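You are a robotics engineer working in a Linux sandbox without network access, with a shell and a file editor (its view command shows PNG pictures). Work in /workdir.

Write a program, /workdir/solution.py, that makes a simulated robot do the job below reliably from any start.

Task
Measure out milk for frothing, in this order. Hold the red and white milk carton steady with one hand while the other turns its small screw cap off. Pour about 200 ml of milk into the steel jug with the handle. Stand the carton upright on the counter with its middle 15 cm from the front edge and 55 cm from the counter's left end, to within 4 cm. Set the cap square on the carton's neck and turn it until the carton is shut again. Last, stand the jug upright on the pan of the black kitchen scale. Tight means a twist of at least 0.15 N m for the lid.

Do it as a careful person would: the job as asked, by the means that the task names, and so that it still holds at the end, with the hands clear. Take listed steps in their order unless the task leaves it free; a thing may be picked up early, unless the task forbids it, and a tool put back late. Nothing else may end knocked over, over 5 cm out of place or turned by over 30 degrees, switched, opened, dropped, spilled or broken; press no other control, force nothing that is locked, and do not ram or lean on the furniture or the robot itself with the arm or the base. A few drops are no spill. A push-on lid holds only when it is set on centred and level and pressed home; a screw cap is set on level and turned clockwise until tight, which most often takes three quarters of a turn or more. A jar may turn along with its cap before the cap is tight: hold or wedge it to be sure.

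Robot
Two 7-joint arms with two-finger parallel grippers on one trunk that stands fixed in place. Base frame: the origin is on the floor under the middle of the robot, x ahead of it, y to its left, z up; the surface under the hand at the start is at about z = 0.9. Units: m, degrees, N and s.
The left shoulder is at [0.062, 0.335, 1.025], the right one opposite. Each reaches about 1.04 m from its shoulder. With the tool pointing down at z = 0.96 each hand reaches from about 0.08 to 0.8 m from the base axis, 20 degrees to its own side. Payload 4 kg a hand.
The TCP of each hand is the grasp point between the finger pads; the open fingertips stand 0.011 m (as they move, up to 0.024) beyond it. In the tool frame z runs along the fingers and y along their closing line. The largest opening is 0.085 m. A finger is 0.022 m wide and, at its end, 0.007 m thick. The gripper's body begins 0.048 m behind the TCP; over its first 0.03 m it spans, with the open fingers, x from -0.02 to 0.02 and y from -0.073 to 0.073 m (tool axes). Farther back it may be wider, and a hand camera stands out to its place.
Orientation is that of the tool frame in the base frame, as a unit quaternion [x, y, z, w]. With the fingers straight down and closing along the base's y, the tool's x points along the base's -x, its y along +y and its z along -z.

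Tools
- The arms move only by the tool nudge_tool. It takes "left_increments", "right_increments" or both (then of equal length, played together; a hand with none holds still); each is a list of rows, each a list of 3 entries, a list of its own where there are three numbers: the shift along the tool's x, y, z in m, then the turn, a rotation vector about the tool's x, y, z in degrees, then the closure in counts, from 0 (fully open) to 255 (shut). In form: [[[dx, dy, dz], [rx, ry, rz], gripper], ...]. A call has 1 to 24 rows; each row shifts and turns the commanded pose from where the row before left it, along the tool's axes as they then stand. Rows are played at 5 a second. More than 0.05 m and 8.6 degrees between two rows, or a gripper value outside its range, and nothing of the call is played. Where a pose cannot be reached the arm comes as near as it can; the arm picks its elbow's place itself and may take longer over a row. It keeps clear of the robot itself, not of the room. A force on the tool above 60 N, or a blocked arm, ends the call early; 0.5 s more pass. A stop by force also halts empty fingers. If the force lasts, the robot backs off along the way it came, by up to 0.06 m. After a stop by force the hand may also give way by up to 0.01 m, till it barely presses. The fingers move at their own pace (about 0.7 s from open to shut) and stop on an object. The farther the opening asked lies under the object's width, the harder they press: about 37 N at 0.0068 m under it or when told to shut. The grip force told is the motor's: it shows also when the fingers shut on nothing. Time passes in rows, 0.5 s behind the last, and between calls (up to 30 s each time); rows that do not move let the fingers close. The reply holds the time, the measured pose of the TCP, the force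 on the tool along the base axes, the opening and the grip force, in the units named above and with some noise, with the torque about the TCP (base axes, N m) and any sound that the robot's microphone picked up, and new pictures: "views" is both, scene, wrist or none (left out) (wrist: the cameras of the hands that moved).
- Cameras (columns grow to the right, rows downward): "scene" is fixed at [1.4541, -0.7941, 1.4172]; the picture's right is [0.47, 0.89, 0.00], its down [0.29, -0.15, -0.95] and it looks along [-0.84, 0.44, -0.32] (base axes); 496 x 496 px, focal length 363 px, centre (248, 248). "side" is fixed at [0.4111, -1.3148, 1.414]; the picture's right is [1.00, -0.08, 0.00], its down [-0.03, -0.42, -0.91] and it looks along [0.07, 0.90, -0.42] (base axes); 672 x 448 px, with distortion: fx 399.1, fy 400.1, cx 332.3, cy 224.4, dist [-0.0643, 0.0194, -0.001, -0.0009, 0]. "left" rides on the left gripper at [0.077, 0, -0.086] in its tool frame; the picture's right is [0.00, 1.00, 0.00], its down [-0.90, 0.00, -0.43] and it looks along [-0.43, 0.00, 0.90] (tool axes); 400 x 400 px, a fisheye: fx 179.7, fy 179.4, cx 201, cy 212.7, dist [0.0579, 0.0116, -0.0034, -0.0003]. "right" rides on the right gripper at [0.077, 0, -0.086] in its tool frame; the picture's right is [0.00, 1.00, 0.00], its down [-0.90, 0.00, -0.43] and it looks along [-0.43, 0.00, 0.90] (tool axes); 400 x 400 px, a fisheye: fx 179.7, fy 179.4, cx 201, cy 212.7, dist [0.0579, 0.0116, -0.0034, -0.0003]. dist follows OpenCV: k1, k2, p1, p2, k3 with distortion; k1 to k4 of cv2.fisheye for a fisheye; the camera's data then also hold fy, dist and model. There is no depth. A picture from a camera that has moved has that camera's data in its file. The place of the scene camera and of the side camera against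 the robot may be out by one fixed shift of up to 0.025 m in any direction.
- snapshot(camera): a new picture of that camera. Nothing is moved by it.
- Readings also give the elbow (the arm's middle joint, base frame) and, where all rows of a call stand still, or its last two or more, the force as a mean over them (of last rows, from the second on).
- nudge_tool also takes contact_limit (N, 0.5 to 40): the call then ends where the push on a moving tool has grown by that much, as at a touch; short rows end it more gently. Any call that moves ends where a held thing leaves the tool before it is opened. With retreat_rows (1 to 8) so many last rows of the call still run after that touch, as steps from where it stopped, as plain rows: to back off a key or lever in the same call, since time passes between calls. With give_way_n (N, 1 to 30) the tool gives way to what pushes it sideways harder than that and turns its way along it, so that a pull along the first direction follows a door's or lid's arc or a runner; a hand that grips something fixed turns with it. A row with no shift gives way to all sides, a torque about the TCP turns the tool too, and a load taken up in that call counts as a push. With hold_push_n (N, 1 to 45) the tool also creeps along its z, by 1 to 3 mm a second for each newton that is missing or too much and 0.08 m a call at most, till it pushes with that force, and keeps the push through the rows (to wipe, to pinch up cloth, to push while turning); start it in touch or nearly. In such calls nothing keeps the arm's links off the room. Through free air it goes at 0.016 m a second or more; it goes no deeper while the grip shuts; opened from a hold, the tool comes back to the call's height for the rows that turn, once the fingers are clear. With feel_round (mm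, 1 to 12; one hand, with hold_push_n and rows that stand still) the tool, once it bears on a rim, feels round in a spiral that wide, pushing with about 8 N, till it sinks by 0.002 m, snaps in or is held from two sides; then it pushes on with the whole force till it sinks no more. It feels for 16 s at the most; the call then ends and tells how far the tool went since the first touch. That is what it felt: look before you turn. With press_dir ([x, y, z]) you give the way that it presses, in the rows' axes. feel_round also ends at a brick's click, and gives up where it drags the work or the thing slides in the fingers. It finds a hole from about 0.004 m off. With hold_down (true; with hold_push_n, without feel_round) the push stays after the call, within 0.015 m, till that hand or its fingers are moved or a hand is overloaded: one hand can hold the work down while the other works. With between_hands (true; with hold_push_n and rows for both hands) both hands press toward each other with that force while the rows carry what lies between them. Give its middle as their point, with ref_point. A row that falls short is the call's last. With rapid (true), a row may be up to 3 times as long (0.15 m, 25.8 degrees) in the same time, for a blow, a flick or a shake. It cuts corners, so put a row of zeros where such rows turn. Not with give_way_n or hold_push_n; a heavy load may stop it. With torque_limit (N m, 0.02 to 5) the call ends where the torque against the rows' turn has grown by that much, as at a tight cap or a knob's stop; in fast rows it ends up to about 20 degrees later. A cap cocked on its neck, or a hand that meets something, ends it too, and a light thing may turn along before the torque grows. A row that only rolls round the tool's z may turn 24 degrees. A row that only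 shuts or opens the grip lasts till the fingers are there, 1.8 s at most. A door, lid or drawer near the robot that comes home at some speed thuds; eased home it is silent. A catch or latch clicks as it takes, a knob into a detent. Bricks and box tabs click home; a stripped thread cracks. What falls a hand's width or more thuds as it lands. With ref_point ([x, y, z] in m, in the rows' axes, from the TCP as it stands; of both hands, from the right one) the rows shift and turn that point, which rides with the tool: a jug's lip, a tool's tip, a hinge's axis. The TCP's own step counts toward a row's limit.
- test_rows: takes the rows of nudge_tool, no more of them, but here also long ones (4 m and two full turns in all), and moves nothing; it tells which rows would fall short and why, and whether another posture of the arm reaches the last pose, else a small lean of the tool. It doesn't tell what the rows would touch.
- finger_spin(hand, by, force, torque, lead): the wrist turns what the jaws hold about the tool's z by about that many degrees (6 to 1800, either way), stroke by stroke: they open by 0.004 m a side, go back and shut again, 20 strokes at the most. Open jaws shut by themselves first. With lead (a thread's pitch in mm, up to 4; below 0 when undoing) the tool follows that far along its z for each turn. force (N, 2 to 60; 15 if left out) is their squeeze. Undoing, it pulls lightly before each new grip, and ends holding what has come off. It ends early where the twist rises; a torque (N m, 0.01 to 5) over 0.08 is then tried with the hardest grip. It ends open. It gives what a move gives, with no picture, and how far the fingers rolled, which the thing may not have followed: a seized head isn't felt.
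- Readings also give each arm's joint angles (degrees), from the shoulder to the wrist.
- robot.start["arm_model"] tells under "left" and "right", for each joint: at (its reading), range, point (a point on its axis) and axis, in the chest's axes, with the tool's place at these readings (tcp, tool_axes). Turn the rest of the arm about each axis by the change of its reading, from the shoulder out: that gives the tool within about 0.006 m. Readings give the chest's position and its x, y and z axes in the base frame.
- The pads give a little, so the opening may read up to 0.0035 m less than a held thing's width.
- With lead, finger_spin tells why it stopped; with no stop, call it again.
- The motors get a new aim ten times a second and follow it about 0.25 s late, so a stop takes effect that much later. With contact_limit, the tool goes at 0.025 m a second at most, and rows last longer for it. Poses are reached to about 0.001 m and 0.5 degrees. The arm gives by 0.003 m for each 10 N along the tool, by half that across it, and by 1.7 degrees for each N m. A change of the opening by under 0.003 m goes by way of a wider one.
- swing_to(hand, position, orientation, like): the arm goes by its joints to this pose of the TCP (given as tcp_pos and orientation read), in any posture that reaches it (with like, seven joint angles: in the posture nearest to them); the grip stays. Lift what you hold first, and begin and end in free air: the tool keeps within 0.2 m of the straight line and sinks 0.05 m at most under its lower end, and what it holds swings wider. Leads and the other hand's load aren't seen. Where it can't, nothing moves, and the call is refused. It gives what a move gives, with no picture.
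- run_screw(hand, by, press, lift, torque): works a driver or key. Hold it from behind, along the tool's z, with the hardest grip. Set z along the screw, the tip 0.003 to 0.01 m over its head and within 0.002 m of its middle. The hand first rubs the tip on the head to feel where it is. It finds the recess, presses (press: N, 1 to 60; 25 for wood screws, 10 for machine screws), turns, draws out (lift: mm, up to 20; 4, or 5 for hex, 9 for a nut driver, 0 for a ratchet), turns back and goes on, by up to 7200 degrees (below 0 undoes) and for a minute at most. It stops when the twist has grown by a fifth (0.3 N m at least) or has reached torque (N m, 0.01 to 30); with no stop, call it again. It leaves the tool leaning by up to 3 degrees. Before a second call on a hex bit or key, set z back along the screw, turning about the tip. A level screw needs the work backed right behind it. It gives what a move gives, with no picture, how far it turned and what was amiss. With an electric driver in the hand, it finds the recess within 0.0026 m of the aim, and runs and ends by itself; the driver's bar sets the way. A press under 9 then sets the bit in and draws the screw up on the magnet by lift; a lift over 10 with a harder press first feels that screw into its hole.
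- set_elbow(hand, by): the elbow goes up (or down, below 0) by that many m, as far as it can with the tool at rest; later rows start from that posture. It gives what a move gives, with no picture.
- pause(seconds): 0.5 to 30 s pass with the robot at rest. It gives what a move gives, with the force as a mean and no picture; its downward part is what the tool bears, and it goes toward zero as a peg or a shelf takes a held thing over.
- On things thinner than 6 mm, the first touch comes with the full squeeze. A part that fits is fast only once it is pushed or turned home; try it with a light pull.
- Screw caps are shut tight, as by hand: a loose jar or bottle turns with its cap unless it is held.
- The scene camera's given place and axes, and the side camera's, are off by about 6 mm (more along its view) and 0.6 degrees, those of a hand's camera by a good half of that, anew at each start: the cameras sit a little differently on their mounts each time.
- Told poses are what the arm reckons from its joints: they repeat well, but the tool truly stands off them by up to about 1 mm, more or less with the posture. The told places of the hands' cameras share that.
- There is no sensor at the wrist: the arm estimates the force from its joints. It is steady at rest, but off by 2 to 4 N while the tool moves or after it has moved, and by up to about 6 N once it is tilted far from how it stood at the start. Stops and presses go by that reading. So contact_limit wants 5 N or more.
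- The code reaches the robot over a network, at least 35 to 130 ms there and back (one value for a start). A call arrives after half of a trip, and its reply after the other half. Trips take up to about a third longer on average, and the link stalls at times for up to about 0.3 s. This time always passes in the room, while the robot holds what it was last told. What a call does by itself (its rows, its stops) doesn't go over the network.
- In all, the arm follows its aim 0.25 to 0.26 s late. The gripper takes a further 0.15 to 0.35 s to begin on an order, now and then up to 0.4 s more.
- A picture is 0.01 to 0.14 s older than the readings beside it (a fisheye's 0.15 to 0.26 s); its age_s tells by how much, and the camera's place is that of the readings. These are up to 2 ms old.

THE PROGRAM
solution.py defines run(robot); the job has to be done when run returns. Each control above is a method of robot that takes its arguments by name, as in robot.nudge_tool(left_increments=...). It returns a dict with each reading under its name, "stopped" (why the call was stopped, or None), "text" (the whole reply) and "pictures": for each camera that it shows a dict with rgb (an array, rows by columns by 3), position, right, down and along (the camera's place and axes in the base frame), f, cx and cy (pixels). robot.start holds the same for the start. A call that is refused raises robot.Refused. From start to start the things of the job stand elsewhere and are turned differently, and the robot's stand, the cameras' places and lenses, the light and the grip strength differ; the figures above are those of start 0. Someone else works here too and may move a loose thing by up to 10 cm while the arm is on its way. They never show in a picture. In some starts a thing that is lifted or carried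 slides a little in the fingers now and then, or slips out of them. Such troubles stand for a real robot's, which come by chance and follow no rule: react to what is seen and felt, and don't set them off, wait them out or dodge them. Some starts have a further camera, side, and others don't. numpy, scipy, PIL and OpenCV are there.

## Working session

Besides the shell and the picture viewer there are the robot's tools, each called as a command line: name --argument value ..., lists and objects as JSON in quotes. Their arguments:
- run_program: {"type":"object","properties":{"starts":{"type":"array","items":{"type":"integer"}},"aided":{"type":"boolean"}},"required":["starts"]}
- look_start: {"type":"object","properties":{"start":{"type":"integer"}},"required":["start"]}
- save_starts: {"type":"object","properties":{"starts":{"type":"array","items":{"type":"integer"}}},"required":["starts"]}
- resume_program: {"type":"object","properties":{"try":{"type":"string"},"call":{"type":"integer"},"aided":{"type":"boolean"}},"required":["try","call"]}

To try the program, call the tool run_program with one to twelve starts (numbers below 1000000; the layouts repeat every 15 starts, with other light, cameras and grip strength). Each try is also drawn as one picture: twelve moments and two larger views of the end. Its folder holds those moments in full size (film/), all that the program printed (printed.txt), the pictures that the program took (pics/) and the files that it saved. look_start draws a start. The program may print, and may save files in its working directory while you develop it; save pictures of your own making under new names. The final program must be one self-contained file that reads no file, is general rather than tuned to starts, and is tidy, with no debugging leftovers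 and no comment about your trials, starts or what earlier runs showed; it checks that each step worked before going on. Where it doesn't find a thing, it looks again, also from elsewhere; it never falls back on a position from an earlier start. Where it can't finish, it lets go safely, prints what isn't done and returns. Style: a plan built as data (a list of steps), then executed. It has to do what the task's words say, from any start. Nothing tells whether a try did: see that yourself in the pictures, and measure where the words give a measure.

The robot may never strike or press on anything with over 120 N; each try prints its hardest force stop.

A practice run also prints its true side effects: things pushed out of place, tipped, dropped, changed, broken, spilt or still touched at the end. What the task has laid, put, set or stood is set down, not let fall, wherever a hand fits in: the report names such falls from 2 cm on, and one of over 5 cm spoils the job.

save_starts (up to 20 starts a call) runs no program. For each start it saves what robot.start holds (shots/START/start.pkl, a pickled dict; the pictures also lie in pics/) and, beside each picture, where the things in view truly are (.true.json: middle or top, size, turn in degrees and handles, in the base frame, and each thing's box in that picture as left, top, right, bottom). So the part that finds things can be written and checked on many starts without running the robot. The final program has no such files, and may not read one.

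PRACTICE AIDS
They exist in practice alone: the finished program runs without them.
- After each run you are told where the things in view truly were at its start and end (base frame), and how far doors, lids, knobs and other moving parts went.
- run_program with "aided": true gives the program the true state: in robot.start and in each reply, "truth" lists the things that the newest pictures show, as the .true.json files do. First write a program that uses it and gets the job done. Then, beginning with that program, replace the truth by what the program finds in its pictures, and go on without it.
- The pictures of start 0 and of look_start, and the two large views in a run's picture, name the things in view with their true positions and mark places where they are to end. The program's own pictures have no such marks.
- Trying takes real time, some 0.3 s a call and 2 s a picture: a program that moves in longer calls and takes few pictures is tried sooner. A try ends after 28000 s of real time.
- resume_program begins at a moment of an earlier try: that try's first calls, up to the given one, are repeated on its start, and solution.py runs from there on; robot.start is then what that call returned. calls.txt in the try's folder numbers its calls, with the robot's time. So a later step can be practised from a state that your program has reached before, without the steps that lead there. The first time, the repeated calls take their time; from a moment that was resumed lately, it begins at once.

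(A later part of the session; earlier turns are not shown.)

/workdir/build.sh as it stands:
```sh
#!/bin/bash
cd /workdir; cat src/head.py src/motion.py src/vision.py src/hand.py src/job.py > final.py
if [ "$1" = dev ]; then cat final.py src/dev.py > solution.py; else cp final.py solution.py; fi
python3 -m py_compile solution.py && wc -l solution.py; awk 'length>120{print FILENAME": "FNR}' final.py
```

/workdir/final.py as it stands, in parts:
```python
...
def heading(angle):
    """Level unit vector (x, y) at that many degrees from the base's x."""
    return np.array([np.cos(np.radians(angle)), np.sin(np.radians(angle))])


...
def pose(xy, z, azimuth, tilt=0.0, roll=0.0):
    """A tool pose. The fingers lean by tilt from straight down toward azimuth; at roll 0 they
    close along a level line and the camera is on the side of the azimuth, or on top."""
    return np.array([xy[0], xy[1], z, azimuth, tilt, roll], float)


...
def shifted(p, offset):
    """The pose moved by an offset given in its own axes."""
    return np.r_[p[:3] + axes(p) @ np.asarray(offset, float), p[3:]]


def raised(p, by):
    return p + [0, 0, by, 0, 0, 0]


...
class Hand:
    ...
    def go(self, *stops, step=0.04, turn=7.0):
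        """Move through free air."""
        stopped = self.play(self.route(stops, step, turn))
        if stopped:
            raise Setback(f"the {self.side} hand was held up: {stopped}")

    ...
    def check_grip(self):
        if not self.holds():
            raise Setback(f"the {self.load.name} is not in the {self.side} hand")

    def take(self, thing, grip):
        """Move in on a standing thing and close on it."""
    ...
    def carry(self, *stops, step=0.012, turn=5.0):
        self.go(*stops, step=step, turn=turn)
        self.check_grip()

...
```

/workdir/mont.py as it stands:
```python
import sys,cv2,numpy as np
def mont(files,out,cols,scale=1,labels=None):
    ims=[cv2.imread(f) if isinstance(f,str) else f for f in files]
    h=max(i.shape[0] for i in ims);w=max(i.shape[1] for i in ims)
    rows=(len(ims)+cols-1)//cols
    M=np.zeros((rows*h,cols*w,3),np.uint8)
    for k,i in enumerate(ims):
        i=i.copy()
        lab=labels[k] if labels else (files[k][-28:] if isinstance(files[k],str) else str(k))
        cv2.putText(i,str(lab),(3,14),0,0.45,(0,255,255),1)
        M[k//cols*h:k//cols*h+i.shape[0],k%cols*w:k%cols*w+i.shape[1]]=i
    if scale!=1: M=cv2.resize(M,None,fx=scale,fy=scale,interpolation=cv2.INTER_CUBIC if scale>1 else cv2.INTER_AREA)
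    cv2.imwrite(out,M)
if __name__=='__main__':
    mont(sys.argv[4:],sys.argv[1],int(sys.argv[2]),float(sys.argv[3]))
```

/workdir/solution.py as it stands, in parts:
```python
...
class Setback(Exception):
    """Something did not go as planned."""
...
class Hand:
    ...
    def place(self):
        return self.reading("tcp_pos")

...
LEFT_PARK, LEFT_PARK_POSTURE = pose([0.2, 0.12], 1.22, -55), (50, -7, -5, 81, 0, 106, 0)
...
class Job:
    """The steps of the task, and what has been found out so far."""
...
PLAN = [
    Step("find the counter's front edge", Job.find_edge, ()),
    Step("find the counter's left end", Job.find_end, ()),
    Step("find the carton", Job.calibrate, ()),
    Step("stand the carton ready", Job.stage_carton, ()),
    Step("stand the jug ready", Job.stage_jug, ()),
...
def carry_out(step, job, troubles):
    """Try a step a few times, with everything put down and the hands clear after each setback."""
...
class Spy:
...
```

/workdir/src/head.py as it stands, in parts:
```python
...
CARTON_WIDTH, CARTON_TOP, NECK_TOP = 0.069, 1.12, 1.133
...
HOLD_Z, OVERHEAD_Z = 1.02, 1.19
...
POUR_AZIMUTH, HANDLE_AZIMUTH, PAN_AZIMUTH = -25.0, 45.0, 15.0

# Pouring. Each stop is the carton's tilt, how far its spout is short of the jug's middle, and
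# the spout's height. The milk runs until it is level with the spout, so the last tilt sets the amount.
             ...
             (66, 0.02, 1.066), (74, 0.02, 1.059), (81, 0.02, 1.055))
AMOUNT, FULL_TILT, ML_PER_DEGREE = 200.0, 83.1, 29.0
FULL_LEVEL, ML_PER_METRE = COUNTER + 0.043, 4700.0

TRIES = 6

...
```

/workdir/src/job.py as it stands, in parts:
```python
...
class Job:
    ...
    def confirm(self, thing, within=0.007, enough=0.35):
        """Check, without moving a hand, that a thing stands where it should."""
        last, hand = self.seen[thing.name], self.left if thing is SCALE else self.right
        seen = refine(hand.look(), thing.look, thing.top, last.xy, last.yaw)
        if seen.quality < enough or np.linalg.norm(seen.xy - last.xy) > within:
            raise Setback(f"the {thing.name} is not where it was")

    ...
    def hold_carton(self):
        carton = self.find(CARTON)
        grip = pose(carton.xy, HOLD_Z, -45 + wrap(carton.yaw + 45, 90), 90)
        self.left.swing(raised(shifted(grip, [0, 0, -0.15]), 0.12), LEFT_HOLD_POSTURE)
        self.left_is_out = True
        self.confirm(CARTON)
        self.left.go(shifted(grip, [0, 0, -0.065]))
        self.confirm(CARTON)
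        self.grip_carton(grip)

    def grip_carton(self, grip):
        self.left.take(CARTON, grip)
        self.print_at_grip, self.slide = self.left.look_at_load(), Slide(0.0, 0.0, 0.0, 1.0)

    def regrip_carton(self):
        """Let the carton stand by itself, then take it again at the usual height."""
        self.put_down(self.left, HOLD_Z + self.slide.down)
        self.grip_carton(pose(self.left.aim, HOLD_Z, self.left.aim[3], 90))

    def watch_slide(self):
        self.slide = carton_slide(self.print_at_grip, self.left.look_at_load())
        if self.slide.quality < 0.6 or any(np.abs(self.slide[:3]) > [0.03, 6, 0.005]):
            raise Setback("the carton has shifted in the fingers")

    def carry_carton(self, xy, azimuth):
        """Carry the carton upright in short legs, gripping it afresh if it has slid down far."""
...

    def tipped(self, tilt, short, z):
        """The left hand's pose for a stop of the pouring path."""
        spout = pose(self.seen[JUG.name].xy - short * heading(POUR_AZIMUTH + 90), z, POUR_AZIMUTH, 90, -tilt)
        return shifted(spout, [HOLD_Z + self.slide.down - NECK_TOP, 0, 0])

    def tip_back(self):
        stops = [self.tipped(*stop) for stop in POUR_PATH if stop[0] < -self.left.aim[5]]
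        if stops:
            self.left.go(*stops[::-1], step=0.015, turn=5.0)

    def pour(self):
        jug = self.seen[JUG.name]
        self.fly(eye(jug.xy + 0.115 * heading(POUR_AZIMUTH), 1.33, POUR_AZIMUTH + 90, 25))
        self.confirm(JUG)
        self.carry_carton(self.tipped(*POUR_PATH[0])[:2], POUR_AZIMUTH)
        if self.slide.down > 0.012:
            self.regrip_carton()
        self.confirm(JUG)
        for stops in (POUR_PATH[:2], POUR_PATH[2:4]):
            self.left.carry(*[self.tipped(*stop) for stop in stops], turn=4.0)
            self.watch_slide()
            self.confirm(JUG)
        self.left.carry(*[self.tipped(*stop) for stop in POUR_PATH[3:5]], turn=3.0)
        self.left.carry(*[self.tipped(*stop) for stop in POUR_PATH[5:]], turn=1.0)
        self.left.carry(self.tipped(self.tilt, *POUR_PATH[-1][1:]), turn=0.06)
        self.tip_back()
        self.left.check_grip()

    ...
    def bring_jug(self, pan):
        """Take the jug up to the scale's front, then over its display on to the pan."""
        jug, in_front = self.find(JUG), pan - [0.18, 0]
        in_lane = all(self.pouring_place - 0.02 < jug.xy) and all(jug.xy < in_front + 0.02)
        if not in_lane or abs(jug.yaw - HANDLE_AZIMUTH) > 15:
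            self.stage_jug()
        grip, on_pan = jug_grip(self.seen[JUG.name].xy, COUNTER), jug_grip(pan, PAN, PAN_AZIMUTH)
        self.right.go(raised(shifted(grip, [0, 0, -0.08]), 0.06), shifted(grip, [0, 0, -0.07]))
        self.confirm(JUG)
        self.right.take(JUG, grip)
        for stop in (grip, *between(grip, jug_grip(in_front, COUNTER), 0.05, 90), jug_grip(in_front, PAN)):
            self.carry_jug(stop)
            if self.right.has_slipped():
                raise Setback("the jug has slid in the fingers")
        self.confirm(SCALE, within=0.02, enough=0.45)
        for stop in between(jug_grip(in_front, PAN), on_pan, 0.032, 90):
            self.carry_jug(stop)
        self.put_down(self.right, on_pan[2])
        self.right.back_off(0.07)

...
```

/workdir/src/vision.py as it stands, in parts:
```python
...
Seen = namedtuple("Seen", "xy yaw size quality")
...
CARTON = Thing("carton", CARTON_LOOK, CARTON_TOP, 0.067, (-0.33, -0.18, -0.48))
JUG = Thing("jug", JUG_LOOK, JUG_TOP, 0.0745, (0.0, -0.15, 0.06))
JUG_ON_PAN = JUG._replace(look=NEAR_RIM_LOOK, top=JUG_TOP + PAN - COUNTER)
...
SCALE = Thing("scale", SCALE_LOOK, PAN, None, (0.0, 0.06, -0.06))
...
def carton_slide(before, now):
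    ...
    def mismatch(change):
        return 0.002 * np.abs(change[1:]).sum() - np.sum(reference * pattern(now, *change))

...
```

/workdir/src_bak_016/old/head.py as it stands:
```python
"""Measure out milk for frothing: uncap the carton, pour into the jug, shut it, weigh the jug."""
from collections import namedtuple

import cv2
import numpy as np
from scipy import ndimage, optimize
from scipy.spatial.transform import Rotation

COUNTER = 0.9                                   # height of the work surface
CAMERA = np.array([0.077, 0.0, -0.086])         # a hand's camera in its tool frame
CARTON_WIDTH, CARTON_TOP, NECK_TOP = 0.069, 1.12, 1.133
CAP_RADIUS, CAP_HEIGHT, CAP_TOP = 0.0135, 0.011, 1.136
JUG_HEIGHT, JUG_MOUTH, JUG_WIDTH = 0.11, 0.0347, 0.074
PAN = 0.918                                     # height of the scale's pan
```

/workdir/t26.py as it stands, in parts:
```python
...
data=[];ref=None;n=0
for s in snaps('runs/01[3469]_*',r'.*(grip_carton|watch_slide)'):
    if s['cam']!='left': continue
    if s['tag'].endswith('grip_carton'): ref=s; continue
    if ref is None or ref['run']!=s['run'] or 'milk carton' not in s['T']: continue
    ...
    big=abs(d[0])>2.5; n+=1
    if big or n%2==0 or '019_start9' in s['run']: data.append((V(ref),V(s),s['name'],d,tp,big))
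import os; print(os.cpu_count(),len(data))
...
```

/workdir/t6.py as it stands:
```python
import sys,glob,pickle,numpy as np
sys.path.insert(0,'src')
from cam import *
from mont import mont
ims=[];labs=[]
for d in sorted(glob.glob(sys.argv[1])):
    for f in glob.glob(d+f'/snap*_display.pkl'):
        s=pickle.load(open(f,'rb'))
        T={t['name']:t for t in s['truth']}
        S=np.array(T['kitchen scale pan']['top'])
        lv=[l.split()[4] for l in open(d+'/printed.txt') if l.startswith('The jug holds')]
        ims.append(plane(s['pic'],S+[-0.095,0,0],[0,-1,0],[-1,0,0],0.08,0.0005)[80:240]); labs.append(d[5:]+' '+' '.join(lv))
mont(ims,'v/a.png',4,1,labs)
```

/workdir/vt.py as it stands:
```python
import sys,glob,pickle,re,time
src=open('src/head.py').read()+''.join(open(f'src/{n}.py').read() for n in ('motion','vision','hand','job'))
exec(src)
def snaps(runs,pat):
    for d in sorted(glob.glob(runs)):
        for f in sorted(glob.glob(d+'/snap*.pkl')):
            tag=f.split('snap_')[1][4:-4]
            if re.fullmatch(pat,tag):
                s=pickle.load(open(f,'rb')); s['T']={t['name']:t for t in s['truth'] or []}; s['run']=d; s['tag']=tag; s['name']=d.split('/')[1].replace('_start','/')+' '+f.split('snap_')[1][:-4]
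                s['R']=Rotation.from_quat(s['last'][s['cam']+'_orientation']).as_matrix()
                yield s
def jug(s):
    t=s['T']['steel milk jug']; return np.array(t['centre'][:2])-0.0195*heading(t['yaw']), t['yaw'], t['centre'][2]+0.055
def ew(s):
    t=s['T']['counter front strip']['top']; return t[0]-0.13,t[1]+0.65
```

```bash
cd /workdir && python3 - <<'E'
def sub(f,a,b):
    s=open(f).read(); assert s.count(a)==1,(f,a,s.count(a)); open(f,'w').write(s.replace(a,b))
sub('src/job.py','''        self.grip_carton(grip)

    def grip_carton(self, grip):
        self.left.take(CARTON, grip)
''','''        self.left.take(CARTON, grip)
''')
sub('src/job.py','''        self.grip_carton(pose(self.left.aim, HOLD_Z, self.left.aim[3], 90))
''','''        self.left.go(pose(self.left.aim, HOLD_Z, self.left.aim[3], 90), step=0.012)
        self.left.take(CARTON, self.left.aim)
        self.watch_slide()
''')
sub('src/job.py','''        stops = [self.tipped(*stop) for stop in POUR_PATH if stop[0] < -self.left.aim[5]]
''','''        stops = [self.tipped(stop) for stop in POUR_PATH if stop.tilt < -self.left.aim[5]]
''')
sub('src/job.py','''    def tipped(self, tilt, short, z):
        """The left hand's pose for a stop of the pouring path."""
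        spout = pose(self.seen[JUG.name].xy - short * heading(POUR_AZIMUTH + 90), z, POUR_AZIMUTH, 90, -tilt)
        return shifted(spout, [HOLD_Z + self.slide.down - NECK_TOP, 0, 0])
''','''    def tipped(self, stop):
        """The left hand's pose for a stop of the pouring path."""
        xy = self.seen[JUG.name].xy - stop.short * heading(POUR_AZIMUTH + 90)
        return shifted(pose(xy, stop.z, POUR_AZIMUTH, 90, -stop.tilt), [HOLD_Z + self.slide.down - NECK_TOP, 0, 0])
''')
s=open('src/job.py').read()
a=s.index('        self.carry_carton(self.tipped(*POUR_PATH[0])'); b=s.index('        self.tip_back()\n        self.left.check_grip()')
s=s[:a]+'''        self.carry_carton(self.tipped(POUR_PATH[0])[:2], POUR_AZIMUTH)
        if self.slide.down > 0.012:
            self.regrip_carton()
        for stop in POUR_PATH:
            self.left.carry(self.tipped(stop), turn=stop.pace)
            self.watch_slide()
            if stop.tilt < 60:
                self.confirm(JUG)
        self.left.carry(self.tipped(POUR_PATH[-1]._replace(tilt=self.tilt)), turn=0.06)
'''+s[b:]
open('src/job.py','w').write(s)
s=open('src/head.py').read()
a=s.index('# Pouring. Each'); b=s.index('AMOUNT, FULL_TILT')
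s=s[:a]+'''# Each stop of the pouring path: the carton's tilt, how far its spout is short of the jug's middle,
# the spout's height, and the degrees a row on the way there. The milk runs until it is level with
# the spout, so the last tilt sets the amount.
Stop = namedtuple("Stop", "tilt short z pace")
POUR_PATH = (Stop(0, 0.14, 1.16, 4), Stop(25, 0.075, 1.155, 4), Stop(45, 0.035, 1.115, 4), Stop(58, 0.024, 1.083, 4),
             Stop(66, 0.02, 1.066, 3), Stop(74, 0.02, 1.059, 1), Stop(81, 0.02, 1.055, 1))
'''+s[b:]
s=s.replace('TRIES = 6','TRIES = 8')
open('src/head.py','w').write(s)
sub('src/job.py','''        self.right.go(raised(shifted(grip, [0, 0, -0.08]), 0.06), shifted(grip, [0, 0, -0.07]))
''','''        self.right.go(raised(shifted(grip, [0, 0, -0.075]), 0.05))
''')
E
./build.sh dev
```

```text
1042 solution.py
```

run_program --starts '[21,24,29,17,19,23]' --aided true

```text
start 21: the program ran to its end; ended at 343 s after 162 calls; force stops 0; side effects: none; picture: runs/021_start21/film.png
truly, at the start (base frame, m): milk carton middle [0.573, -0.297, 1.016], turned -89.0 degrees; steel milk jug middle [0.51, 0.04, 0.955], turned -167.0 degrees; counter front strip top [0.53, -0.4, 0.9], turned -90.0 degrees; kitchen scale pan top [0.818, 0.104, 0.918], turned -90.0 degrees; lid middle [0.573, -0.297, 1.131], turned -89.0 degrees
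truly, at the end (base frame, m): milk carton middle [0.554, -0.3, 1.016], turned -45.0 degrees; steel milk jug middle [0.822, 0.113, 0.973], turned 59.0 degrees; counter front strip top [0.53, -0.4, 0.9], turned -90.0 degrees; kitchen scale pan top [0.818, 0.104, 0.918], turned -90.0 degrees; kitchen scale tare button middle [0.714, 0.049, 0.919], slid to -0.0 (shut 0.0, open 0.002); kitchen scale middle [0.8, 0.104, 0.909], turned -90.0 degrees; cup lid middle [0.72, -0.076, 0.906], turned -75.0 degrees; cup lid middle [0.83, -0.061, 0.906], turned 10.0 degrees; paper cup middle [0.745, -0.201, 0.959], turned -80.0 degrees; plastic cup middle [0.87, -0.186, 0.959], turned -40.0 degrees; sponge middle [1.0, 0.133, 0.916]; steel spoon pot middle [1.02, 0.044, 0.95], turned -90.0 degrees; left counter drawer middle [0.587, -0.068, 0.744], slid to 0.0 (shut 0.0, open 0.38); lid middle [0.554, -0.3, 1.131], turned -134.0 degrees; paper cup middle [0.73, -0.316, 0.959], turned -100.0 degrees; plastic cup middle [0.855, -0.306, 0.959], turned -90.0 degrees
truly, parts that move: left tray key slides from 0 (shut) to 2 (open) mm: -0 at the start, -0 to -0 on the way, -0 at the end; middle tray key slides from 0 (shut) to 2 (open) mm: -0 at the start, -0 to -0 on the way, -0 at the end; ice key slides from 0 (shut) to 2 (open) mm: -0 at the start, -0 to -0 on the way, -0 at the end; right tray key slides from 0 (shut) to 2 (open) mm: -0 at the start, -0 to -0 on the way, -0 at the end; cold water key slides from 0 (shut) to 2 (open) mm: -0 at the start, -0 to -0 on the way, -0 at the end; pump switch turns from 0 (shut) to 90 (open) degrees: 90 at the start, 90 to 90 on the way, 90 at the end; hot tap key slides from 0 (shut) to 2 (open) mm: -0 at the start, -0 to -0 on the way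, -0 at the end; kitchen scale tare button slides from 0 (shut) to 2 (open) mm: -0 at the start, -0 to -0 on the way, -0 at the end
                                                                                                                                                                                                                                                                                                                                                                                                                                                                                                                                                                                                                                                                                                                                                                                                                                                                                                                                                                                                                                                                                                                                                                                                                                                                                                                                                                                                                                                                                                                                                                                                                                                                                                                                                                                                                                                                                                                                                                                                                                                                                                                                                                                                                                                                                                                                                            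                                                                                                                                                                                                                                    end

start 24: the program ran to its end; ended at 320 s after 159 calls; force stops 0; side effects: none; picture: runs/021_start24/film.png
truly, at the start (base frame, m): milk carton middle [0.496, -0.271, 1.016], turned -2.0 degrees; steel milk jug middle [0.453, -0.008, 0.955], turned -24.0 degrees; counter front strip top [0.48, -0.3, 0.9], turned -90.0 degrees; kitchen scale pan top [0.768, 0.26, 0.918], turned -90.0 degrees; lid middle [0.496, -0.271, 1.131], turned -2.0 degrees
truly, at the end (base frame, m): milk carton middle [0.506, -0.186, 1.016], turned -45.0 degrees; steel milk jug middle [0.771, 0.274, 0.973], turned 60.0 degrees; counter front strip top [0.48, -0.3, 0.9], turned -90.0 degrees; kitchen scale pan top [0.768, 0.26, 0.918], turned -90.0 degrees; kitchen scale tare button middle [0.664, 0.205, 0.919], slid to -0.0 (shut 0.0, open 0.002); kitchen scale middle [0.75, 0.26, 0.909], turned -90.0 degrees; cup lid middle [0.67, 0.08, 0.906], turned -75.0 degrees; cup lid middle [0.78, 0.095, 0.906], turned 10.0 degrees; paper cup middle [0.695, -0.045, 0.959], turned -80.0 degrees; plastic cup middle [0.82, -0.03, 0.959], turned -40.0 degrees; sponge middle [0.95, 0.29, 0.916]; steel spoon pot middle [0.97, 0.2, 0.95], turned -90.0 degrees; left counter drawer middle [0.537, 0.032, 0.744], slid to 0.0 (shut 0.0, open 0.38); paper cup middle [0.68, -0.16, 0.959], turned -100.0 degrees; plastic cup middle [0.805, -0.15, 0.959], turned -90.0 degrees; lid middle [0.506, -0.186, 1.131], turned -133.0 degrees
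truly, parts that move: left tray key slides from 0 (shut) to 2 (open) mm: -0 at the start, -0 to -0 on the way, -0 at the end; middle tray key slides from 0 (shut) to 2 (open) mm: -0 at the start, -0 to -0 on the way, -0 at the end; right tray key slides from 0 (shut) to 2 (open) mm: -0 at the start, -0 to -0 on the way, -0 at the end; ice key slides from 0 (shut) to 2 (open) mm: -0 at the start, -0 to -0 on the way, -0 at the end; pump switch turns from 0 (shut) to 90 (open) degrees: 90 at the start, 90 to 90 on the way, 90 at the end; cold water key slides from 0 (shut) to 2 (open) mm: -0 at the start, -0 to -0 on the way, -0 at the end; hot tap key slides from 0 (shut) to 2 (open) mm: -0 at the start, -0 to -0 on the way, -0 at the end; soda key slides from 0 (shut) to 2 (open) mm: -0 at the start, -0 to -0 on the way, -0 at the end
                                                                                                                                                                                                                                                                                                                                                                                                                                                                                                                                                                                                                                                                                                                                                                                                                                                                                                                                                                                                                                                                                                                                                                                                                                                                                                                                                                                                                                                                                                                                                                                                               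                                                                                                                                                                                                                                                                                                                                                                                                                                                                                                                                                                                                                                                                                                                                                                                                                                                                                                                                                                                 end

start 29: the program ran to its end; ended at 316 s after 161 calls; force stops 0; side effects: none; picture: runs/021_start29/film.png
truly, at the start (base frame, m): milk carton middle [0.545, -0.42, 1.016], turned -49.0 degrees; steel milk jug middle [0.522, 0.028, 0.955], turned 146.0 degrees; counter front strip top [0.53, -0.4, 0.9], turned -90.0 degrees; kitchen scale pan top [0.818, 0.146, 0.918], turned -90.0 degrees; lid middle [0.545, -0.42, 1.131], turned -49.0 degrees
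truly, at the end (base frame, m): milk carton middle [0.55, -0.3, 1.016], turned -46.0 degrees; steel milk jug middle [0.815, 0.156, 0.973], turned 61.0 degrees; counter front strip top [0.53, -0.4, 0.9], turned -90.0 degrees; kitchen scale pan top [0.818, 0.146, 0.918], turned -90.0 degrees; kitchen scale tare button middle [0.714, 0.091, 0.919], slid to -0.0 (shut 0.0, open 0.002); kitchen scale middle [0.8, 0.146, 0.909], turned -90.0 degrees; cup lid middle [0.72, -0.034, 0.906], turned -75.0 degrees; cup lid middle [0.83, -0.019, 0.906], turned 10.0 degrees; paper cup middle [0.745, -0.159, 0.959], turned -80.0 degrees; plastic cup middle [0.87, -0.144, 0.959], turned -40.0 degrees; sponge middle [1.0, 0.176, 0.916]; steel spoon pot middle [1.02, 0.086, 0.95], turned -90.0 degrees; left counter drawer middle [0.587, -0.068, 0.744], slid to 0.0 (shut 0.0, open 0.38); paper cup middle [0.73, -0.274, 0.959], turned -100.0 degrees; lid middle [0.55, -0.3, 1.131], turned -137.0 degrees; plastic cup middle [0.855, -0.264, 0.959], turned -90.0 degrees
truly, parts that move: left tray key slides from 0 (shut) to 2 (open) mm: -0 at the start, -0 to -0 on the way, -0 at the end; middle tray key slides from 0 (shut) to 2 (open) mm: -0 at the start, -0 to -0 on the way, -0 at the end; right tray key slides from 0 (shut) to 2 (open) mm: -0 at the start, -0 to -0 on the way, -0 at the end; pump switch turns from 0 (shut) to 90 (open) degrees: 90 at the start, 90 to 90 on the way, 90 at the end; ice key slides from 0 (shut) to 2 (open) mm: -0 at the start, -0 to -0 on the way, -0 at the end; cold water key slides from 0 (shut) to 2 (open) mm: -0 at the start, -0 to -0 on the way, -0 at the end; hot tap key slides from 0 (shut) to 2 (open) mm: -0 at the start, -0 to -0 on the way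, -0 at the end; soda key slides from 0 (shut) to 2 (open) mm: -0 at the start, -0 to -0 on the way, -0 at the end
                                                                                                                                                                                                                                                                                                                                                                                                                                                                                                                                                                                                                                                                                                                                                                                                                                                                                                                                                                                                                                                                                                                                                                                                                                                                                                                                                                                                                                                                                                                                                                                                                                                                                                                                                                                                                                                                                                                                                                                                                                                                                                                                                                                                                                                                                                                                                                             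                                                                                                                                                                                                                   end

start 17: the program ran to its end; ended at 334 s after 161 calls; force stops 0; side effects: none; picture: runs/021_start17/film.png
truly, at the start (base frame, m): milk carton middle [0.514, -0.305, 1.016], turned -112.0 degrees; steel milk jug middle [0.411, -0.071, 0.955], turned 102.0 degrees; counter front strip top [0.48, -0.35, 0.9], turned -90.0 degrees; kitchen scale pan top [0.768, 0.151, 0.918], turned -90.0 degrees; lid middle [0.514, -0.305, 1.131], turned -112.0 degrees
truly, at the end (base frame, m): milk carton middle [0.506, -0.255, 1.016], turned -135.0 degrees; steel milk jug middle [0.772, 0.159, 0.973], turned 59.0 degrees; counter front strip top [0.48, -0.35, 0.9], turned -90.0 degrees; kitchen scale pan top [0.768, 0.151, 0.918], turned -90.0 degrees; kitchen scale tare button middle [0.664, 0.096, 0.919], slid to -0.0 (shut 0.0, open 0.002); kitchen scale middle [0.75, 0.151, 0.909], turned -90.0 degrees; cup lid middle [0.67, -0.029, 0.906], turned -75.0 degrees; cup lid middle [0.78, -0.014, 0.906], turned 10.0 degrees; paper cup middle [0.695, -0.154, 0.959], turned -80.0 degrees; plastic cup middle [0.82, -0.139, 0.959], turned -40.0 degrees; sponge middle [0.95, 0.181, 0.916]; steel spoon pot middle [0.97, 0.091, 0.95], turned -90.0 degrees; left counter drawer middle [0.537, -0.018, 0.744], slid to 0.0 (shut 0.0, open 0.38); lid middle [0.506, -0.255, 1.131], turned 136.0 degrees; paper cup middle [0.68, -0.269, 0.959], turned -100.0 degrees; plastic cup middle [0.805, -0.259, 0.959], turned -90.0 degrees
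truly, parts that move: left tray key slides from 0 (shut) to 2 (open) mm: -0 at the start, -0 to -0 on the way, -0 at the end; kitchen scale tare button slides from 0 (shut) to 2 (open) mm: -0 at the start, -0 to -0 on the way, -0 at the end; middle tray key slides from 0 (shut) to 2 (open) mm: -0 at the start, -0 to -0 on the way, -0 at the end; right tray key slides from 0 (shut) to 2 (open) mm: -0 at the start, -0 to -0 on the way, -0 at the end; ice key slides from 0 (shut) to 2 (open) mm: -0 at the start, -0 to -0 on the way, -0 at the end; cold water key slides from 0 (shut) to 2 (open) mm: -0 at the start, -0 to -0 on the way, -0 at the end; pump switch turns from 0 (shut) to 90 (open) degrees: 90 at the start, 90 to 90 on the way, 90 at the end; hot tap key slides from 0 (shut) to 2 (open) mm: -0 at the start, -0 to -0 on the way, -0 at the end
                                                                                                                                                                                                                                                                                                                                                                                                                                                                                                                                                                                                                                                                                                                                                                                                                                                                                                                                                                                                                                                                                                                                                                                                                                                                                                                                                                                                                                                                                                                                                                                              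                                                                                                                                                                                                                                                                                                                                                                                                                                                                                                                                                                                                                                                                                                                                                                                                                                                                                                                                                                                                  end

start 19: the program ran to its end; ended at 325 s after 159 calls; force stops 0; side effects: none; picture: runs/021_start19/film.png
truly, at the start (base frame, m): milk carton middle [0.553, -0.309, 1.016], turned 173.0 degrees; steel milk jug middle [0.498, 0.0, 0.955], turned 83.0 degrees; counter front strip top [0.53, -0.4, 0.9], turned -90.0 degrees; kitchen scale pan top [0.818, 0.098, 0.918], turned -90.0 degrees; lid middle [0.553, -0.309, 1.131], turned 172.0 degrees
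truly, at the end (base frame, m): milk carton middle [0.552, -0.303, 1.016], turned 135.0 degrees; steel milk jug middle [0.82, 0.108, 0.973], turned 60.0 degrees; counter front strip top [0.53, -0.4, 0.9], turned -90.0 degrees; kitchen scale pan top [0.818, 0.098, 0.918], turned -90.0 degrees; kitchen scale tare button middle [0.714, 0.043, 0.919], slid to -0.0 (shut 0.0, open 0.002); kitchen scale middle [0.8, 0.098, 0.909], turned -90.0 degrees; cup lid middle [0.72, -0.082, 0.906], turned -75.0 degrees; cup lid middle [0.83, -0.067, 0.906], turned 10.0 degrees; paper cup middle [0.745, -0.207, 0.959], turned -80.0 degrees; plastic cup middle [0.87, -0.192, 0.959], turned -40.0 degrees; sponge middle [1.0, 0.128, 0.916]; steel spoon pot middle [1.02, 0.038, 0.95], turned -90.0 degrees; left counter drawer middle [0.587, -0.068, 0.744], slid to 0.0 (shut 0.0, open 0.38); lid middle [0.552, -0.303, 1.131], turned 46.0 degrees; paper cup middle [0.73, -0.322, 0.959], turned -100.0 degrees; plastic cup middle [0.855, -0.312, 0.959], turned -90.0 degrees
truly, parts that move: left tray key slides from 0 (shut) to 2 (open) mm: -0 at the start, -0 to -0 on the way, -0 at the end; middle tray key slides from 0 (shut) to 2 (open) mm: -0 at the start, -0 to -0 on the way, -0 at the end; ice key slides from 0 (shut) to 2 (open) mm: -0 at the start, -0 to -0 on the way, -0 at the end; right tray key slides from 0 (shut) to 2 (open) mm: -0 at the start, -0 to -0 on the way, -0 at the end; cold water key slides from 0 (shut) to 2 (open) mm: -0 at the start, -0 to -0 on the way, -0 at the end; pump switch turns from 0 (shut) to 90 (open) degrees: 90 at the start, 90 to 90 on the way, 90 at the end; hot tap key slides from 0 (shut) to 2 (open) mm: -0 at the start, -0 to -0 on the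 way, -0 at the end; kitchen scale tare button slides from 0 (shut) to 2 (open) mm: -0 at the start, -0 to -0 on the way, -0 at the end
                                                                                                                                                                                                                                                                                                                                                                                                                                                                                                                                                                                                                                                                                                                                                                                                                                                                                                                                                                                                                                                                                                                                                                                                                                                                                                                                                                                                                                                                                                                                                                                                                                                                                                                                                                                                                                                                                                                                                                                                                                                                                                                                                                                                                                                                                                                                                        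                                                                                                                                                                                                                                        end

start 23: the program ran to its end; ended at 480 s after 242 calls; force stops 0; side effects: none; picture: runs/021_start23/film.png
truly, at the start (base frame, m): milk carton middle [0.505, -0.27, 1.016], turned 12.0 degrees; steel milk jug middle [0.515, 0.148, 0.955], turned 27.0 degrees; counter front strip top [0.48, -0.3, 0.9], turned -90.0 degrees; kitchen scale pan top [0.768, 0.192, 0.918], turned -90.0 degrees; lid middle [0.505, -0.27, 1.131], turned 12.0 degrees; kitchen scale tare button middle [0.664, 0.137, 0.919], slid to -0.0 (shut 0.0, open 0.002)
truly, at the end (base frame, m): milk carton middle [0.501, -0.196, 1.016], turned 45.0 degrees; steel milk jug middle [0.768, 0.203, 0.973], turned 61.0 degrees; counter front strip top [0.48, -0.3, 0.9], turned -90.0 degrees; kitchen scale pan top [0.768, 0.192, 0.918], turned -90.0 degrees; kitchen scale tare button middle [0.664, 0.137, 0.919], slid to -0.0 (shut 0.0, open 0.002); kitchen scale middle [0.75, 0.192, 0.909], turned -90.0 degrees; cup lid middle [0.67, 0.012, 0.906], turned -75.0 degrees; cup lid middle [0.78, 0.027, 0.906], turned 10.0 degrees; paper cup middle [0.695, -0.113, 0.959], turned -80.0 degrees; plastic cup middle [0.82, -0.098, 0.959], turned -40.0 degrees; sponge middle [0.95, 0.222, 0.916]; steel spoon pot middle [0.97, 0.132, 0.95], turned -90.0 degrees; left counter drawer middle [0.537, 0.032, 0.744], slid to 0.0 (shut 0.0, open 0.38); lid middle [0.501, -0.196, 1.131], turned -42.0 degrees; paper cup middle [0.68, -0.228, 0.959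], turned -100.0 degrees; plastic cup middle [0.805, -0.218, 0.959], turned -90.0 degrees
truly, parts that move: kitchen scale tare button slides from 0 (shut) to 2 (open) mm: -0 at the start, -0 to -0 on the way, -0 at the end; left tray key slides from 0 (shut) to 2 (open) mm: -0 at the start, -0 to -0 on the way, -0 at the end; middle tray key slides from 0 (shut) to 2 (open) mm: -0 at the start, -0 to -0 on the way, -0 at the end; right tray key slides from 0 (shut) to 2 (open) mm: -0 at the start, -0 to -0 on the way, -0 at the end; ice key slides from 0 (shut) to 2 (open) mm: -0 at the start, -0 to -0 on the way, -0 at the end; pump switch turns from 0 (shut) to 90 (open) degrees: 90 at the start, 90 to 90 on the way, 90 at the end; cold water key slides from 0 (shut) to 2 (open) mm: -0 at the start, -0 to -0 on the way, -0 at the end; hot tap key slides from 0 (shut) to 2 (open) mm: -0 at the start, -0 to -0 on the way, -0 at the end
                                                                                                                                                                                                                                                                                                                                                                                                                                                                                                                                                                                                                                                                                                                                                                                                                                                                                                                                                                                                                                                                                                                                                                                                                                                                                                                                                                                                                                                                                                    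                                                                                                                                                                                                                                                                                                                                                                                                                                                                                                                                                                                                                                                                                                                                                                                                                                                                                                                                                                                                                                                                                            end
```

```bash
cd /workdir; cat > sumry.sh <<'E'
for d in runs/$1*; do echo == $d; grep -E "^(While|Not|The)" $d/printed.txt | cut -c1-200; for t in pour weigh; do echo -n "$t: "; grep -A1 -E "snap [0-9]+ $t.confirm" $d/printed.txt | grep refine | awk '{printf "%.2f ", $NF} END {print ""}'; done; grep carton_slide $d/printed.txt | awk '{printf "(%.0f %.0f %.0f %.2f) ", $3*1000,$4,$5*1000,$6} END {print ""}'; grep -E "recap.spin" $d/printed.txt | sed 's/.*E\[[^]]*\]//' | cut -c1-200; done
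E
bash sumry.sh 021; python3 t6.py 'runs/021*'
```

```text
== runs/021_start17
The jug holds about 209 ml.
The job is done.
pour: 0.82 0.81 0.84 0.65 0.56 
weigh: 0.62 0.94 0.90 
(0 0 -0 0.99) (-0 0 0 0.99) (-0 0 -0 0.99) (1 0 -0 0.98) (-0 -0 0 0.96) (1 0 -0 0.98) (0 0 -0 0.96) (0 0 -0 0.96) (1 0 -0 0.96) (0 -0 -0 1.00) (-0 0 -0 0.99) (-0 0 -0 0.98) (-0 -0 1 0.99) 
 fingers rolled: 266.0 | strokes: 4 | stopped: the twist at the wrist rose to the torque asked for
== runs/021_start19
The jug holds about 204 ml.
The job is done.
pour: 0.70 0.69 0.70 0.63 0.51 
weigh: 0.69 0.86 0.78 
(0 -0 0 0.98) (1 -1 0 0.96) (-0 -0 0 0.98) (-0 0 0 0.99) (0 -0 0 0.98) (1 -1 0 0.96) (0 0 0 0.97) (1 -1 0 0.96) (1 -0 0 0.96) (-0 -0 0 0.98) (-0 1 -0 0.96) (0 0 0 0.99) (0 -0 2 0.98) 
 fingers rolled: 260.0 | strokes: 4 | stopped: the twist at the wrist rose to the torque asked for
== runs/021_start21
The jug holds about 202 ml.
The job is done.
pour: 0.72 0.67 0.68 0.64 0.52 
weigh: 0.54 0.88 0.78 
(-0 0 0 0.99) (0 -0 0 0.98) (0 -0 0 0.98) (-0 -0 0 0.99) (-0 -0 -0 0.98) (-0 -0 -0 0.97) (-0 -0 0 0.95) (-0 -0 0 0.95) (-0 -0 0 0.95) (-0 -0 0 0.98) (0 0 0 1.00) (0 0 0 0.99) (-2 0 0 0.99) 
 fingers rolled: 260.0 | strokes: 4 | stopped: the twist at the wrist rose to the torque asked for
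== runs/021_start23
While trying to pour the milk into the jug: the carton has shifted in the fingers
While trying to pour the milk into the jug: the carton has shifted in the fingers
The jug holds about 199 ml.
The job is done.
pour: 0.75 0.74 0.74 0.76 0.76 0.67 0.60 
weigh: 0.56 0.90 0.88 
(23 17 0 0.55) (23 17 1 0.54) (19 17 -1 0.54) (27 15 1 0.55) (-1 0 0 0.99) (-0 -0 -0 1.00) (-0 0 -0 0.99) (-0 0 -0 1.00) (0 0 -0 0.99) (0 0 -0 0.99) (0 0 -0 0.99) (4 1 -1 0.99) (4 0 -2 0.98) (2 2 -1 0.96) (2 1 -1 0.98) (3 2 -1 0.96) (-0 -0 1 0.94) 
 fingers rolled: 256.0 | strokes: 4 | stopped: the twist at the wrist rose to the torque asked for
== runs/021_start24
The jug holds about 207 ml.
The job is done.
pour: 0.77 0.74 0.75 0.65 0.58 
weigh: 0.59 0.87 0.85 
(1 -0 0 0.99) (0 0 0 0.98) (0 0 0 0.98) (0 -0 0 0.99) (0 -0 0 0.98) (0 -0 -0 0.98) (0 -0 0 0.98) (1 -0 -0 0.98) (4 -6 0 0.97) (0 0 -0 0.98) (0 0 0 0.99) (-0 1 -0 0.99) (-1 0 -0 1.00) 
 fingers rolled: 266.0 | strokes: 4 | stopped: the twist at the wrist rose to the torque asked for
== runs/021_start29
The jug holds about 203 ml.
The job is done.
pour: 0.70 0.71 0.71 0.63 0.53 
weigh: 0.61 0.86 0.78 
(0 -0 0 0.99) (0 -0 0 0.98) (0 0 -0 0.98) (-1 0 0 0.99) (-0 0 -0 0.98) (-0 0 0 0.98) (-0 0 0 0.98) (1 -1 0 0.97) (1 -1 0 0.97) (0 0 -0 0.98) (0 0 0 0.99) (-0 -0 -0 0.99) (1 -0 0 0.99) 
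 fingers rolled: 260.0 | strokes: 4 | stopped: the twist at the wrist rose to the torque asked for
```

View /workdir/v/a.png

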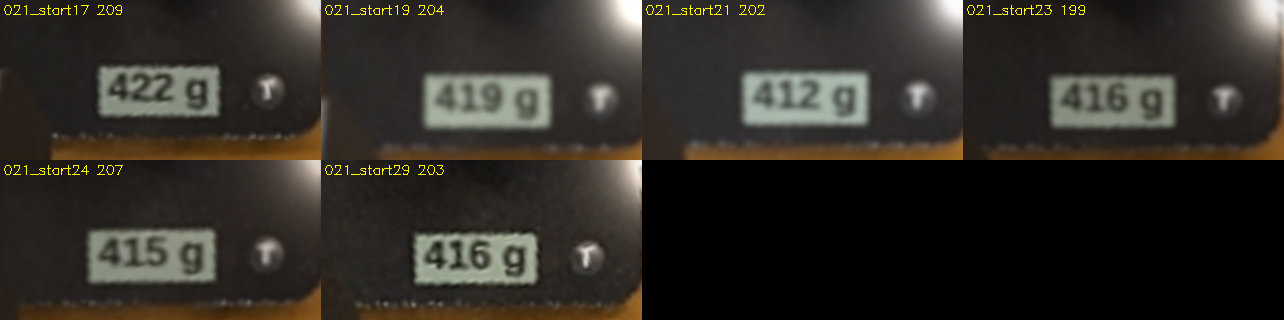

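```bash
cd /workdir && sed -i "s/^VAR=.*/VAR=[(0.015,0.1,0.021,0.0015,0.002),(0.015,0.1,0.021,0.0015,0.004),(0.025,0.1,0.021,0.0012,0.003),(0.025,0.105,0.021,0.0012,0.004)]/; s#snaps('runs/01\[3469\]_\*',r'.\*(grip_carton|watch_slide)')#snaps('runs/0[12][01469]_*',r'.*(grip_carton|watch_slide)|hold_carton')#; s/if s\['tag'\].endswith('grip_carton')/if s['tag'].endswith('_carton')/; s/big or n%2==0 or '019_start9' in s\['run'\]/big or n%8==0 or '019_start9' in s['run'] or '021_start24' in s['run']/" t26.py && time python3 t26.py; grep -n "leave_carton" runs/021_start24/printed.txt | cut -c1-150; grep camera_error runs/021_start24/printed.txt; grep -n -A3 "^13[0-9] " runs/021_start24/calls.txt | head -14; grep "top_up\|weigh.inspect" -A1 runs/021_start24/printed.txt | tail -3
```

```text
2 83
014/1 024_po [-30.  10.] 2 -30 1 9 q0.92 | -30 0 9 q0.90 | -30 0 9 q0.89 | -30 -0 9 q0.84
014/1 034_po [-7. -1.] 19 -7 19 -0 q0.78 | -7 19 -0 q0.74 | -7 18 -0 q0.77 | -6 19 -1 q0.69
014/6 031_st [-4. -1.] 13 -11 12 -1 q0.94 | -12 12 -0 q0.91 | -12 12 0 q0.91 | -11 12 -0 q0.89
014/7 033_st [-3. -0.] 5 -4 5 -1 q0.98 | -4 5 -1 q0.97 | -4 5 -1 q0.97 | -4 5 -1 q0.96
016/11 028_p [-7. -1.] 17 -6 18 -0 q0.76 | -6 18 -0 q0.72 | -8 16 -0 q0.77 | -7 17 -0 q0.74
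016/11 050_s [-8. -0.] 12 -7 12 0 q0.89 | -8 11 -0 q0.87 | -7 12 -0 q0.89 | -7 12 -0 q0.85
016/3 023_po [-6. -0.] 20 -14 20 2 q0.89 | -14 20 1 q0.85 | -13 21 3 q0.85 | -28 18 11 q0.78
016/3 035_po [-7. -1.] 20 -23 19 7 q0.87 | -22 18 5 q0.82 | -24 18 6 q0.83 | -27 18 9 q0.79
016/3 049_po [-6. -1.] 19 -0 0 0 q0.99 | -0 0 0 q0.99 | -0 -0 0 q0.99 | -0 0 -0 q0.99
016/3 072_st [-4. -0.] 4 -2 6 0 q0.95 | -8 0 -0 q0.94 | -8 0 -0 q0.93 | -8 0 -0 q0.93
019/8 023_po [-8. -1.] 18 -6 18 1 q0.82 | -7 18 1 q0.78 | -6 17 0 q0.82 | -8 16 1 q0.75
019/8 034_po [-28.  10.] 1 -25 1 8 q0.93 | -26 0 8 q0.91 | -26 0 8 q0.91 | -25 0 8 q0.87
020/7 023_po [-6. -0.] 20 -16 18 -0 q0.59 | -16 17 -0 q0.55 | -14 18 -1 q0.56 | -19 0 2 q0.46
020/9 023_po [-28.   5.] 3 -27 -2 -0 q0.88 | -26 -2 0 q0.88 | -27 -2 0 q0.90 | -28 -3 0 q0.86
020/9 025_po [-13.   0.] 1 -4 6 10 q0.77 | -7 1 7 q0.73 | -7 2 5 q0.73 | -8 0 3 q0.74
020/9 036_po [-6. -2.] 19 -10 21 13 q0.85 | -12 15 -0 q0.79 | -6 18 1 q0.85 | -6 19 1 q0.77
020/9 047_po [-28.   4.] 2 -28 0 8 q0.91 | -27 -2 -0 q0.88 | -25 -0 3 q0.94 | -27 -2 0 q0.91
021/23 023_p [-8. -1.] 20 -23 17 0 q0.55 | -23 17 0 q0.51 | 10 0 -2 q0.51 | -42 8 -0 q0.47
021/23 032_p [-8.  0.] 20 -19 17 -1 q0.54 | -19 17 -1 q0.51 | 8 -3 0 q0.49 | 7 -5 0 q0.46
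(0.015, 0.1, 0.021, 0.0015, 0.002) std [0.93 0.99 0.25 0.01] max [3.3 5.  0.9 1. ] minq 0.96 53
(0.015, 0.1, 0.021, 0.0015, 0.004) std [0.58 0.17 0.17 0.01] max [2.1 0.9 0.9 1. ] minq 0.96 53
(0.025, 0.1, 0.021, 0.0012, 0.003) std [0.66 0.57 0.18 0.01] max [2.5 3.8 0.9 1. ] minq 0.94 53
(0.025, 0.105, 0.021, 0.0012, 0.004) std [0.7  0.51 0.16 0.03] max [2.6 2.5 1.  1. ] minq 0.89 53
168:  259.5 leave_carton.fly r (8s) P[0.3986,-0.4809,1.2666] J[-14,1,17,67,-8,100,29] F[0.4,1.5,0.0] w0.0847 g0.0 E[0.07,-0.34,1.45] 
169:  260.7 leave_carton.jaws l (3s) P[0.5056,-0.1855,1.0205] J[53,45,0,121,-8,-76,2] F[-3.2,1.3,2.3] w0.0851 g0.1 t0.11 
170:  261.9 leave_carton.back_off l (2s) P[0.4588,-0.1397,1.0202] J[54,43,0,133,-9,-86,1] F[-2.2,1.3,1.8] w0.0851 g0.1 t0.08 
171:  263.2 leave_carton.release_carton l (3s) P[0.4275,-0.1072,1.1593] J[54,15,-2,135,-12,-61,7] F[-1.4,1.2,1.4] w0.0851 g0.0 t0.00 
172:  272.4 leave_carton.swing l (16s) P[0.2001,0.1194,1.2202] J[51,-7,-4,81,0,106,0] F[-0.7,-0.1,-0.1] w0.0851 g0.1 t89.74 
173:  274.9 leave_carton.fly r (5s) P[0.4305,-0.1858,1.1831] J[16,12,-8,67,2,100,-23] F[0.7,-0.8,-0.3] w0.0847 g0.0 E[0.15,-0.31,1.44] 
174:  snap 46 leave_carton.inspect C[0.506,-0.186,1.016]-45/0 J[0.537,0.058,0.955]44/0 L[0.506,-0.186,1.131]-133/0
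    = camera_error [-0.0036  0.0023  0.0042] 0.0002
130:130 275.0 s snapshot
131:131 277.8 s nudge_tool
132:132 280.2 s nudge_tool
133:133 280.3 s snapshot
134:134 281.9 s nudge_tool
135:135 282.0 s snapshot
136:136 285.9 s nudge_tool
137:137 286.0 s snapshot
138:138 290.7 s nudge_tool
139:139 292.3 s nudge_tool
140-140 293.3 s nudge_tool
141-141 294.9 s nudge_tool
142-142 296.5 s nudge_tool
--
  snap 48 weigh.inspect C[0.506,-0.186,1.016]-45/0 J[0.537,0.058,0.955]44/0 L[0.506,-0.186,1.131]-133/0
    = locate [0.5254 0.0476] 44.5401 1.0273 0.9072
real	1m30.179s
user	2m53.693s
sys	0m1.154s
```

```bash
cd /workdir && sed -i 's/return 0.002 \* np.abs(change\[1:\])/return 0.004 * np.abs(change[1:])/' src/vision.py && cat > src/x2.py <<'E'

# experiment: the weighing with setbacks raised by the test itself
def run(robot):
    spy = Spy(robot); job = Job(spy)
    job.edge, job.end = 0.35, 0.36
    job.left.aim = LEFT_PARK
    R = job.right; R.aim = pose(R.place, R.place[2], 0, 0)
    R.camera_shift = np.array([-0.0036, 0.0023, 0.0042])
    job.seen['jug'] = Seen(np.array([0.5254, 0.0476]), 45, 1, 1)
    job.seen['carton'] = Seen(np.array([0.506, -0.186]), 45, 1, 1)
    keep, todo = Job.confirm, [SCALE, JUG_ON_PAN]
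    def confirm(self, thing, *a, **k):
        keep(self, thing, *a, **k)
        if todo and thing is todo[0]:
            todo.pop(0); raise Setback('TEST')
    Job.confirm = confirm
    for step in [s for s in PLAN if s.action is Job.weigh]:
        print(step.aim, carry_out(step, job, (Setback, robot.Refused)))
    print(' ' * 3000 + 'end')
E
./build.sh dev; cat src/x2.py >> solution.py
```

```text
1042 solution.py
```

resume_program --try "021_start24" --call 130 --aided true

```text
start 24: the program ran to its end; ended at 327 s after 40 calls; force stops 0; side effects: none; picture: runs/022_start24/film.png
truly, at the start (base frame, m): milk carton middle [0.496, -0.271, 1.016], turned -2.0 degrees; steel milk jug middle [0.453, -0.008, 0.955], turned -24.0 degrees; counter front strip top [0.48, -0.3, 0.9], turned -90.0 degrees; kitchen scale pan top [0.768, 0.26, 0.918], turned -90.0 degrees; lid middle [0.496, -0.271, 1.131], turned -2.0 degrees
truly, at the end (base frame, m): milk carton middle [0.506, -0.186, 1.016], turned -45.0 degrees; steel milk jug middle [0.596, 0.273, 0.955], turned 45.0 degrees; counter front strip top [0.48, -0.3, 0.9], turned -90.0 degrees; kitchen scale pan top [0.768, 0.26, 0.918], turned -90.0 degrees; lid middle [0.506, -0.186, 1.131], turned -133.0 degrees; cup lid middle [0.67, 0.08, 0.906], turned -75.0 degrees; kitchen scale tare button middle [0.664, 0.205, 0.919], slid to -0.0 (shut 0.0, open 0.002); paper cup middle [0.695, -0.045, 0.959], turned -80.0 degrees; left counter drawer middle [0.537, 0.032, 0.744], slid to 0.0 (shut 0.0, open 0.38); paper cup middle [0.68, -0.16, 0.959], turned -100.0 degrees; kitchen scale middle [0.75, 0.26, 0.909], turned -90.0 degrees; cup lid middle [0.78, 0.095, 0.906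], turned 10.0 degrees
truly, parts that move: left tray key slides from 0 (shut) to 2 (open) mm: -0 at the start, -0 to -0 on the way, -0 at the end; middle tray key slides from 0 (shut) to 2 (open) mm: -0 at the start, -0 to -0 on the way, -0 at the end; right tray key slides from 0 (shut) to 2 (open) mm: -0 at the start, -0 to -0 on the way, -0 at the end; ice key slides from 0 (shut) to 2 (open) mm: -0 at the start, -0 to -0 on the way, -0 at the end; pump switch turns from 0 (shut) to 90 (open) degrees: 90 at the start, 90 to 90 on the way, 90 at the end; cold water key slides from 0 (shut) to 2 (open) mm: -0 at the start, -0 to -0 on the way, -0 at the end; hot tap key slides from 0 (shut) to 2 (open) mm: -0 at the start, -0 to -0 on the way, -0 at the end; soda key slides from 0 (shut) to 2 (open) mm: -0 at the start, -0 to -0 on the way, -0 at the end
                                                                                                                                                                                                                                                                                                                                                                                                                                                                                                                                                                                                                                                                                                                                                                                                                                                                                                                                                                                                                                                                                                                                                                                                                                                                                                                                                                                                                                                                                                                                                                                        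                                                                                                                                                                                                                                                                                                                                                                                                                                                                                                                                                                                                                                                                                                                                                                                                                                                                                                                                                                                                        end
```

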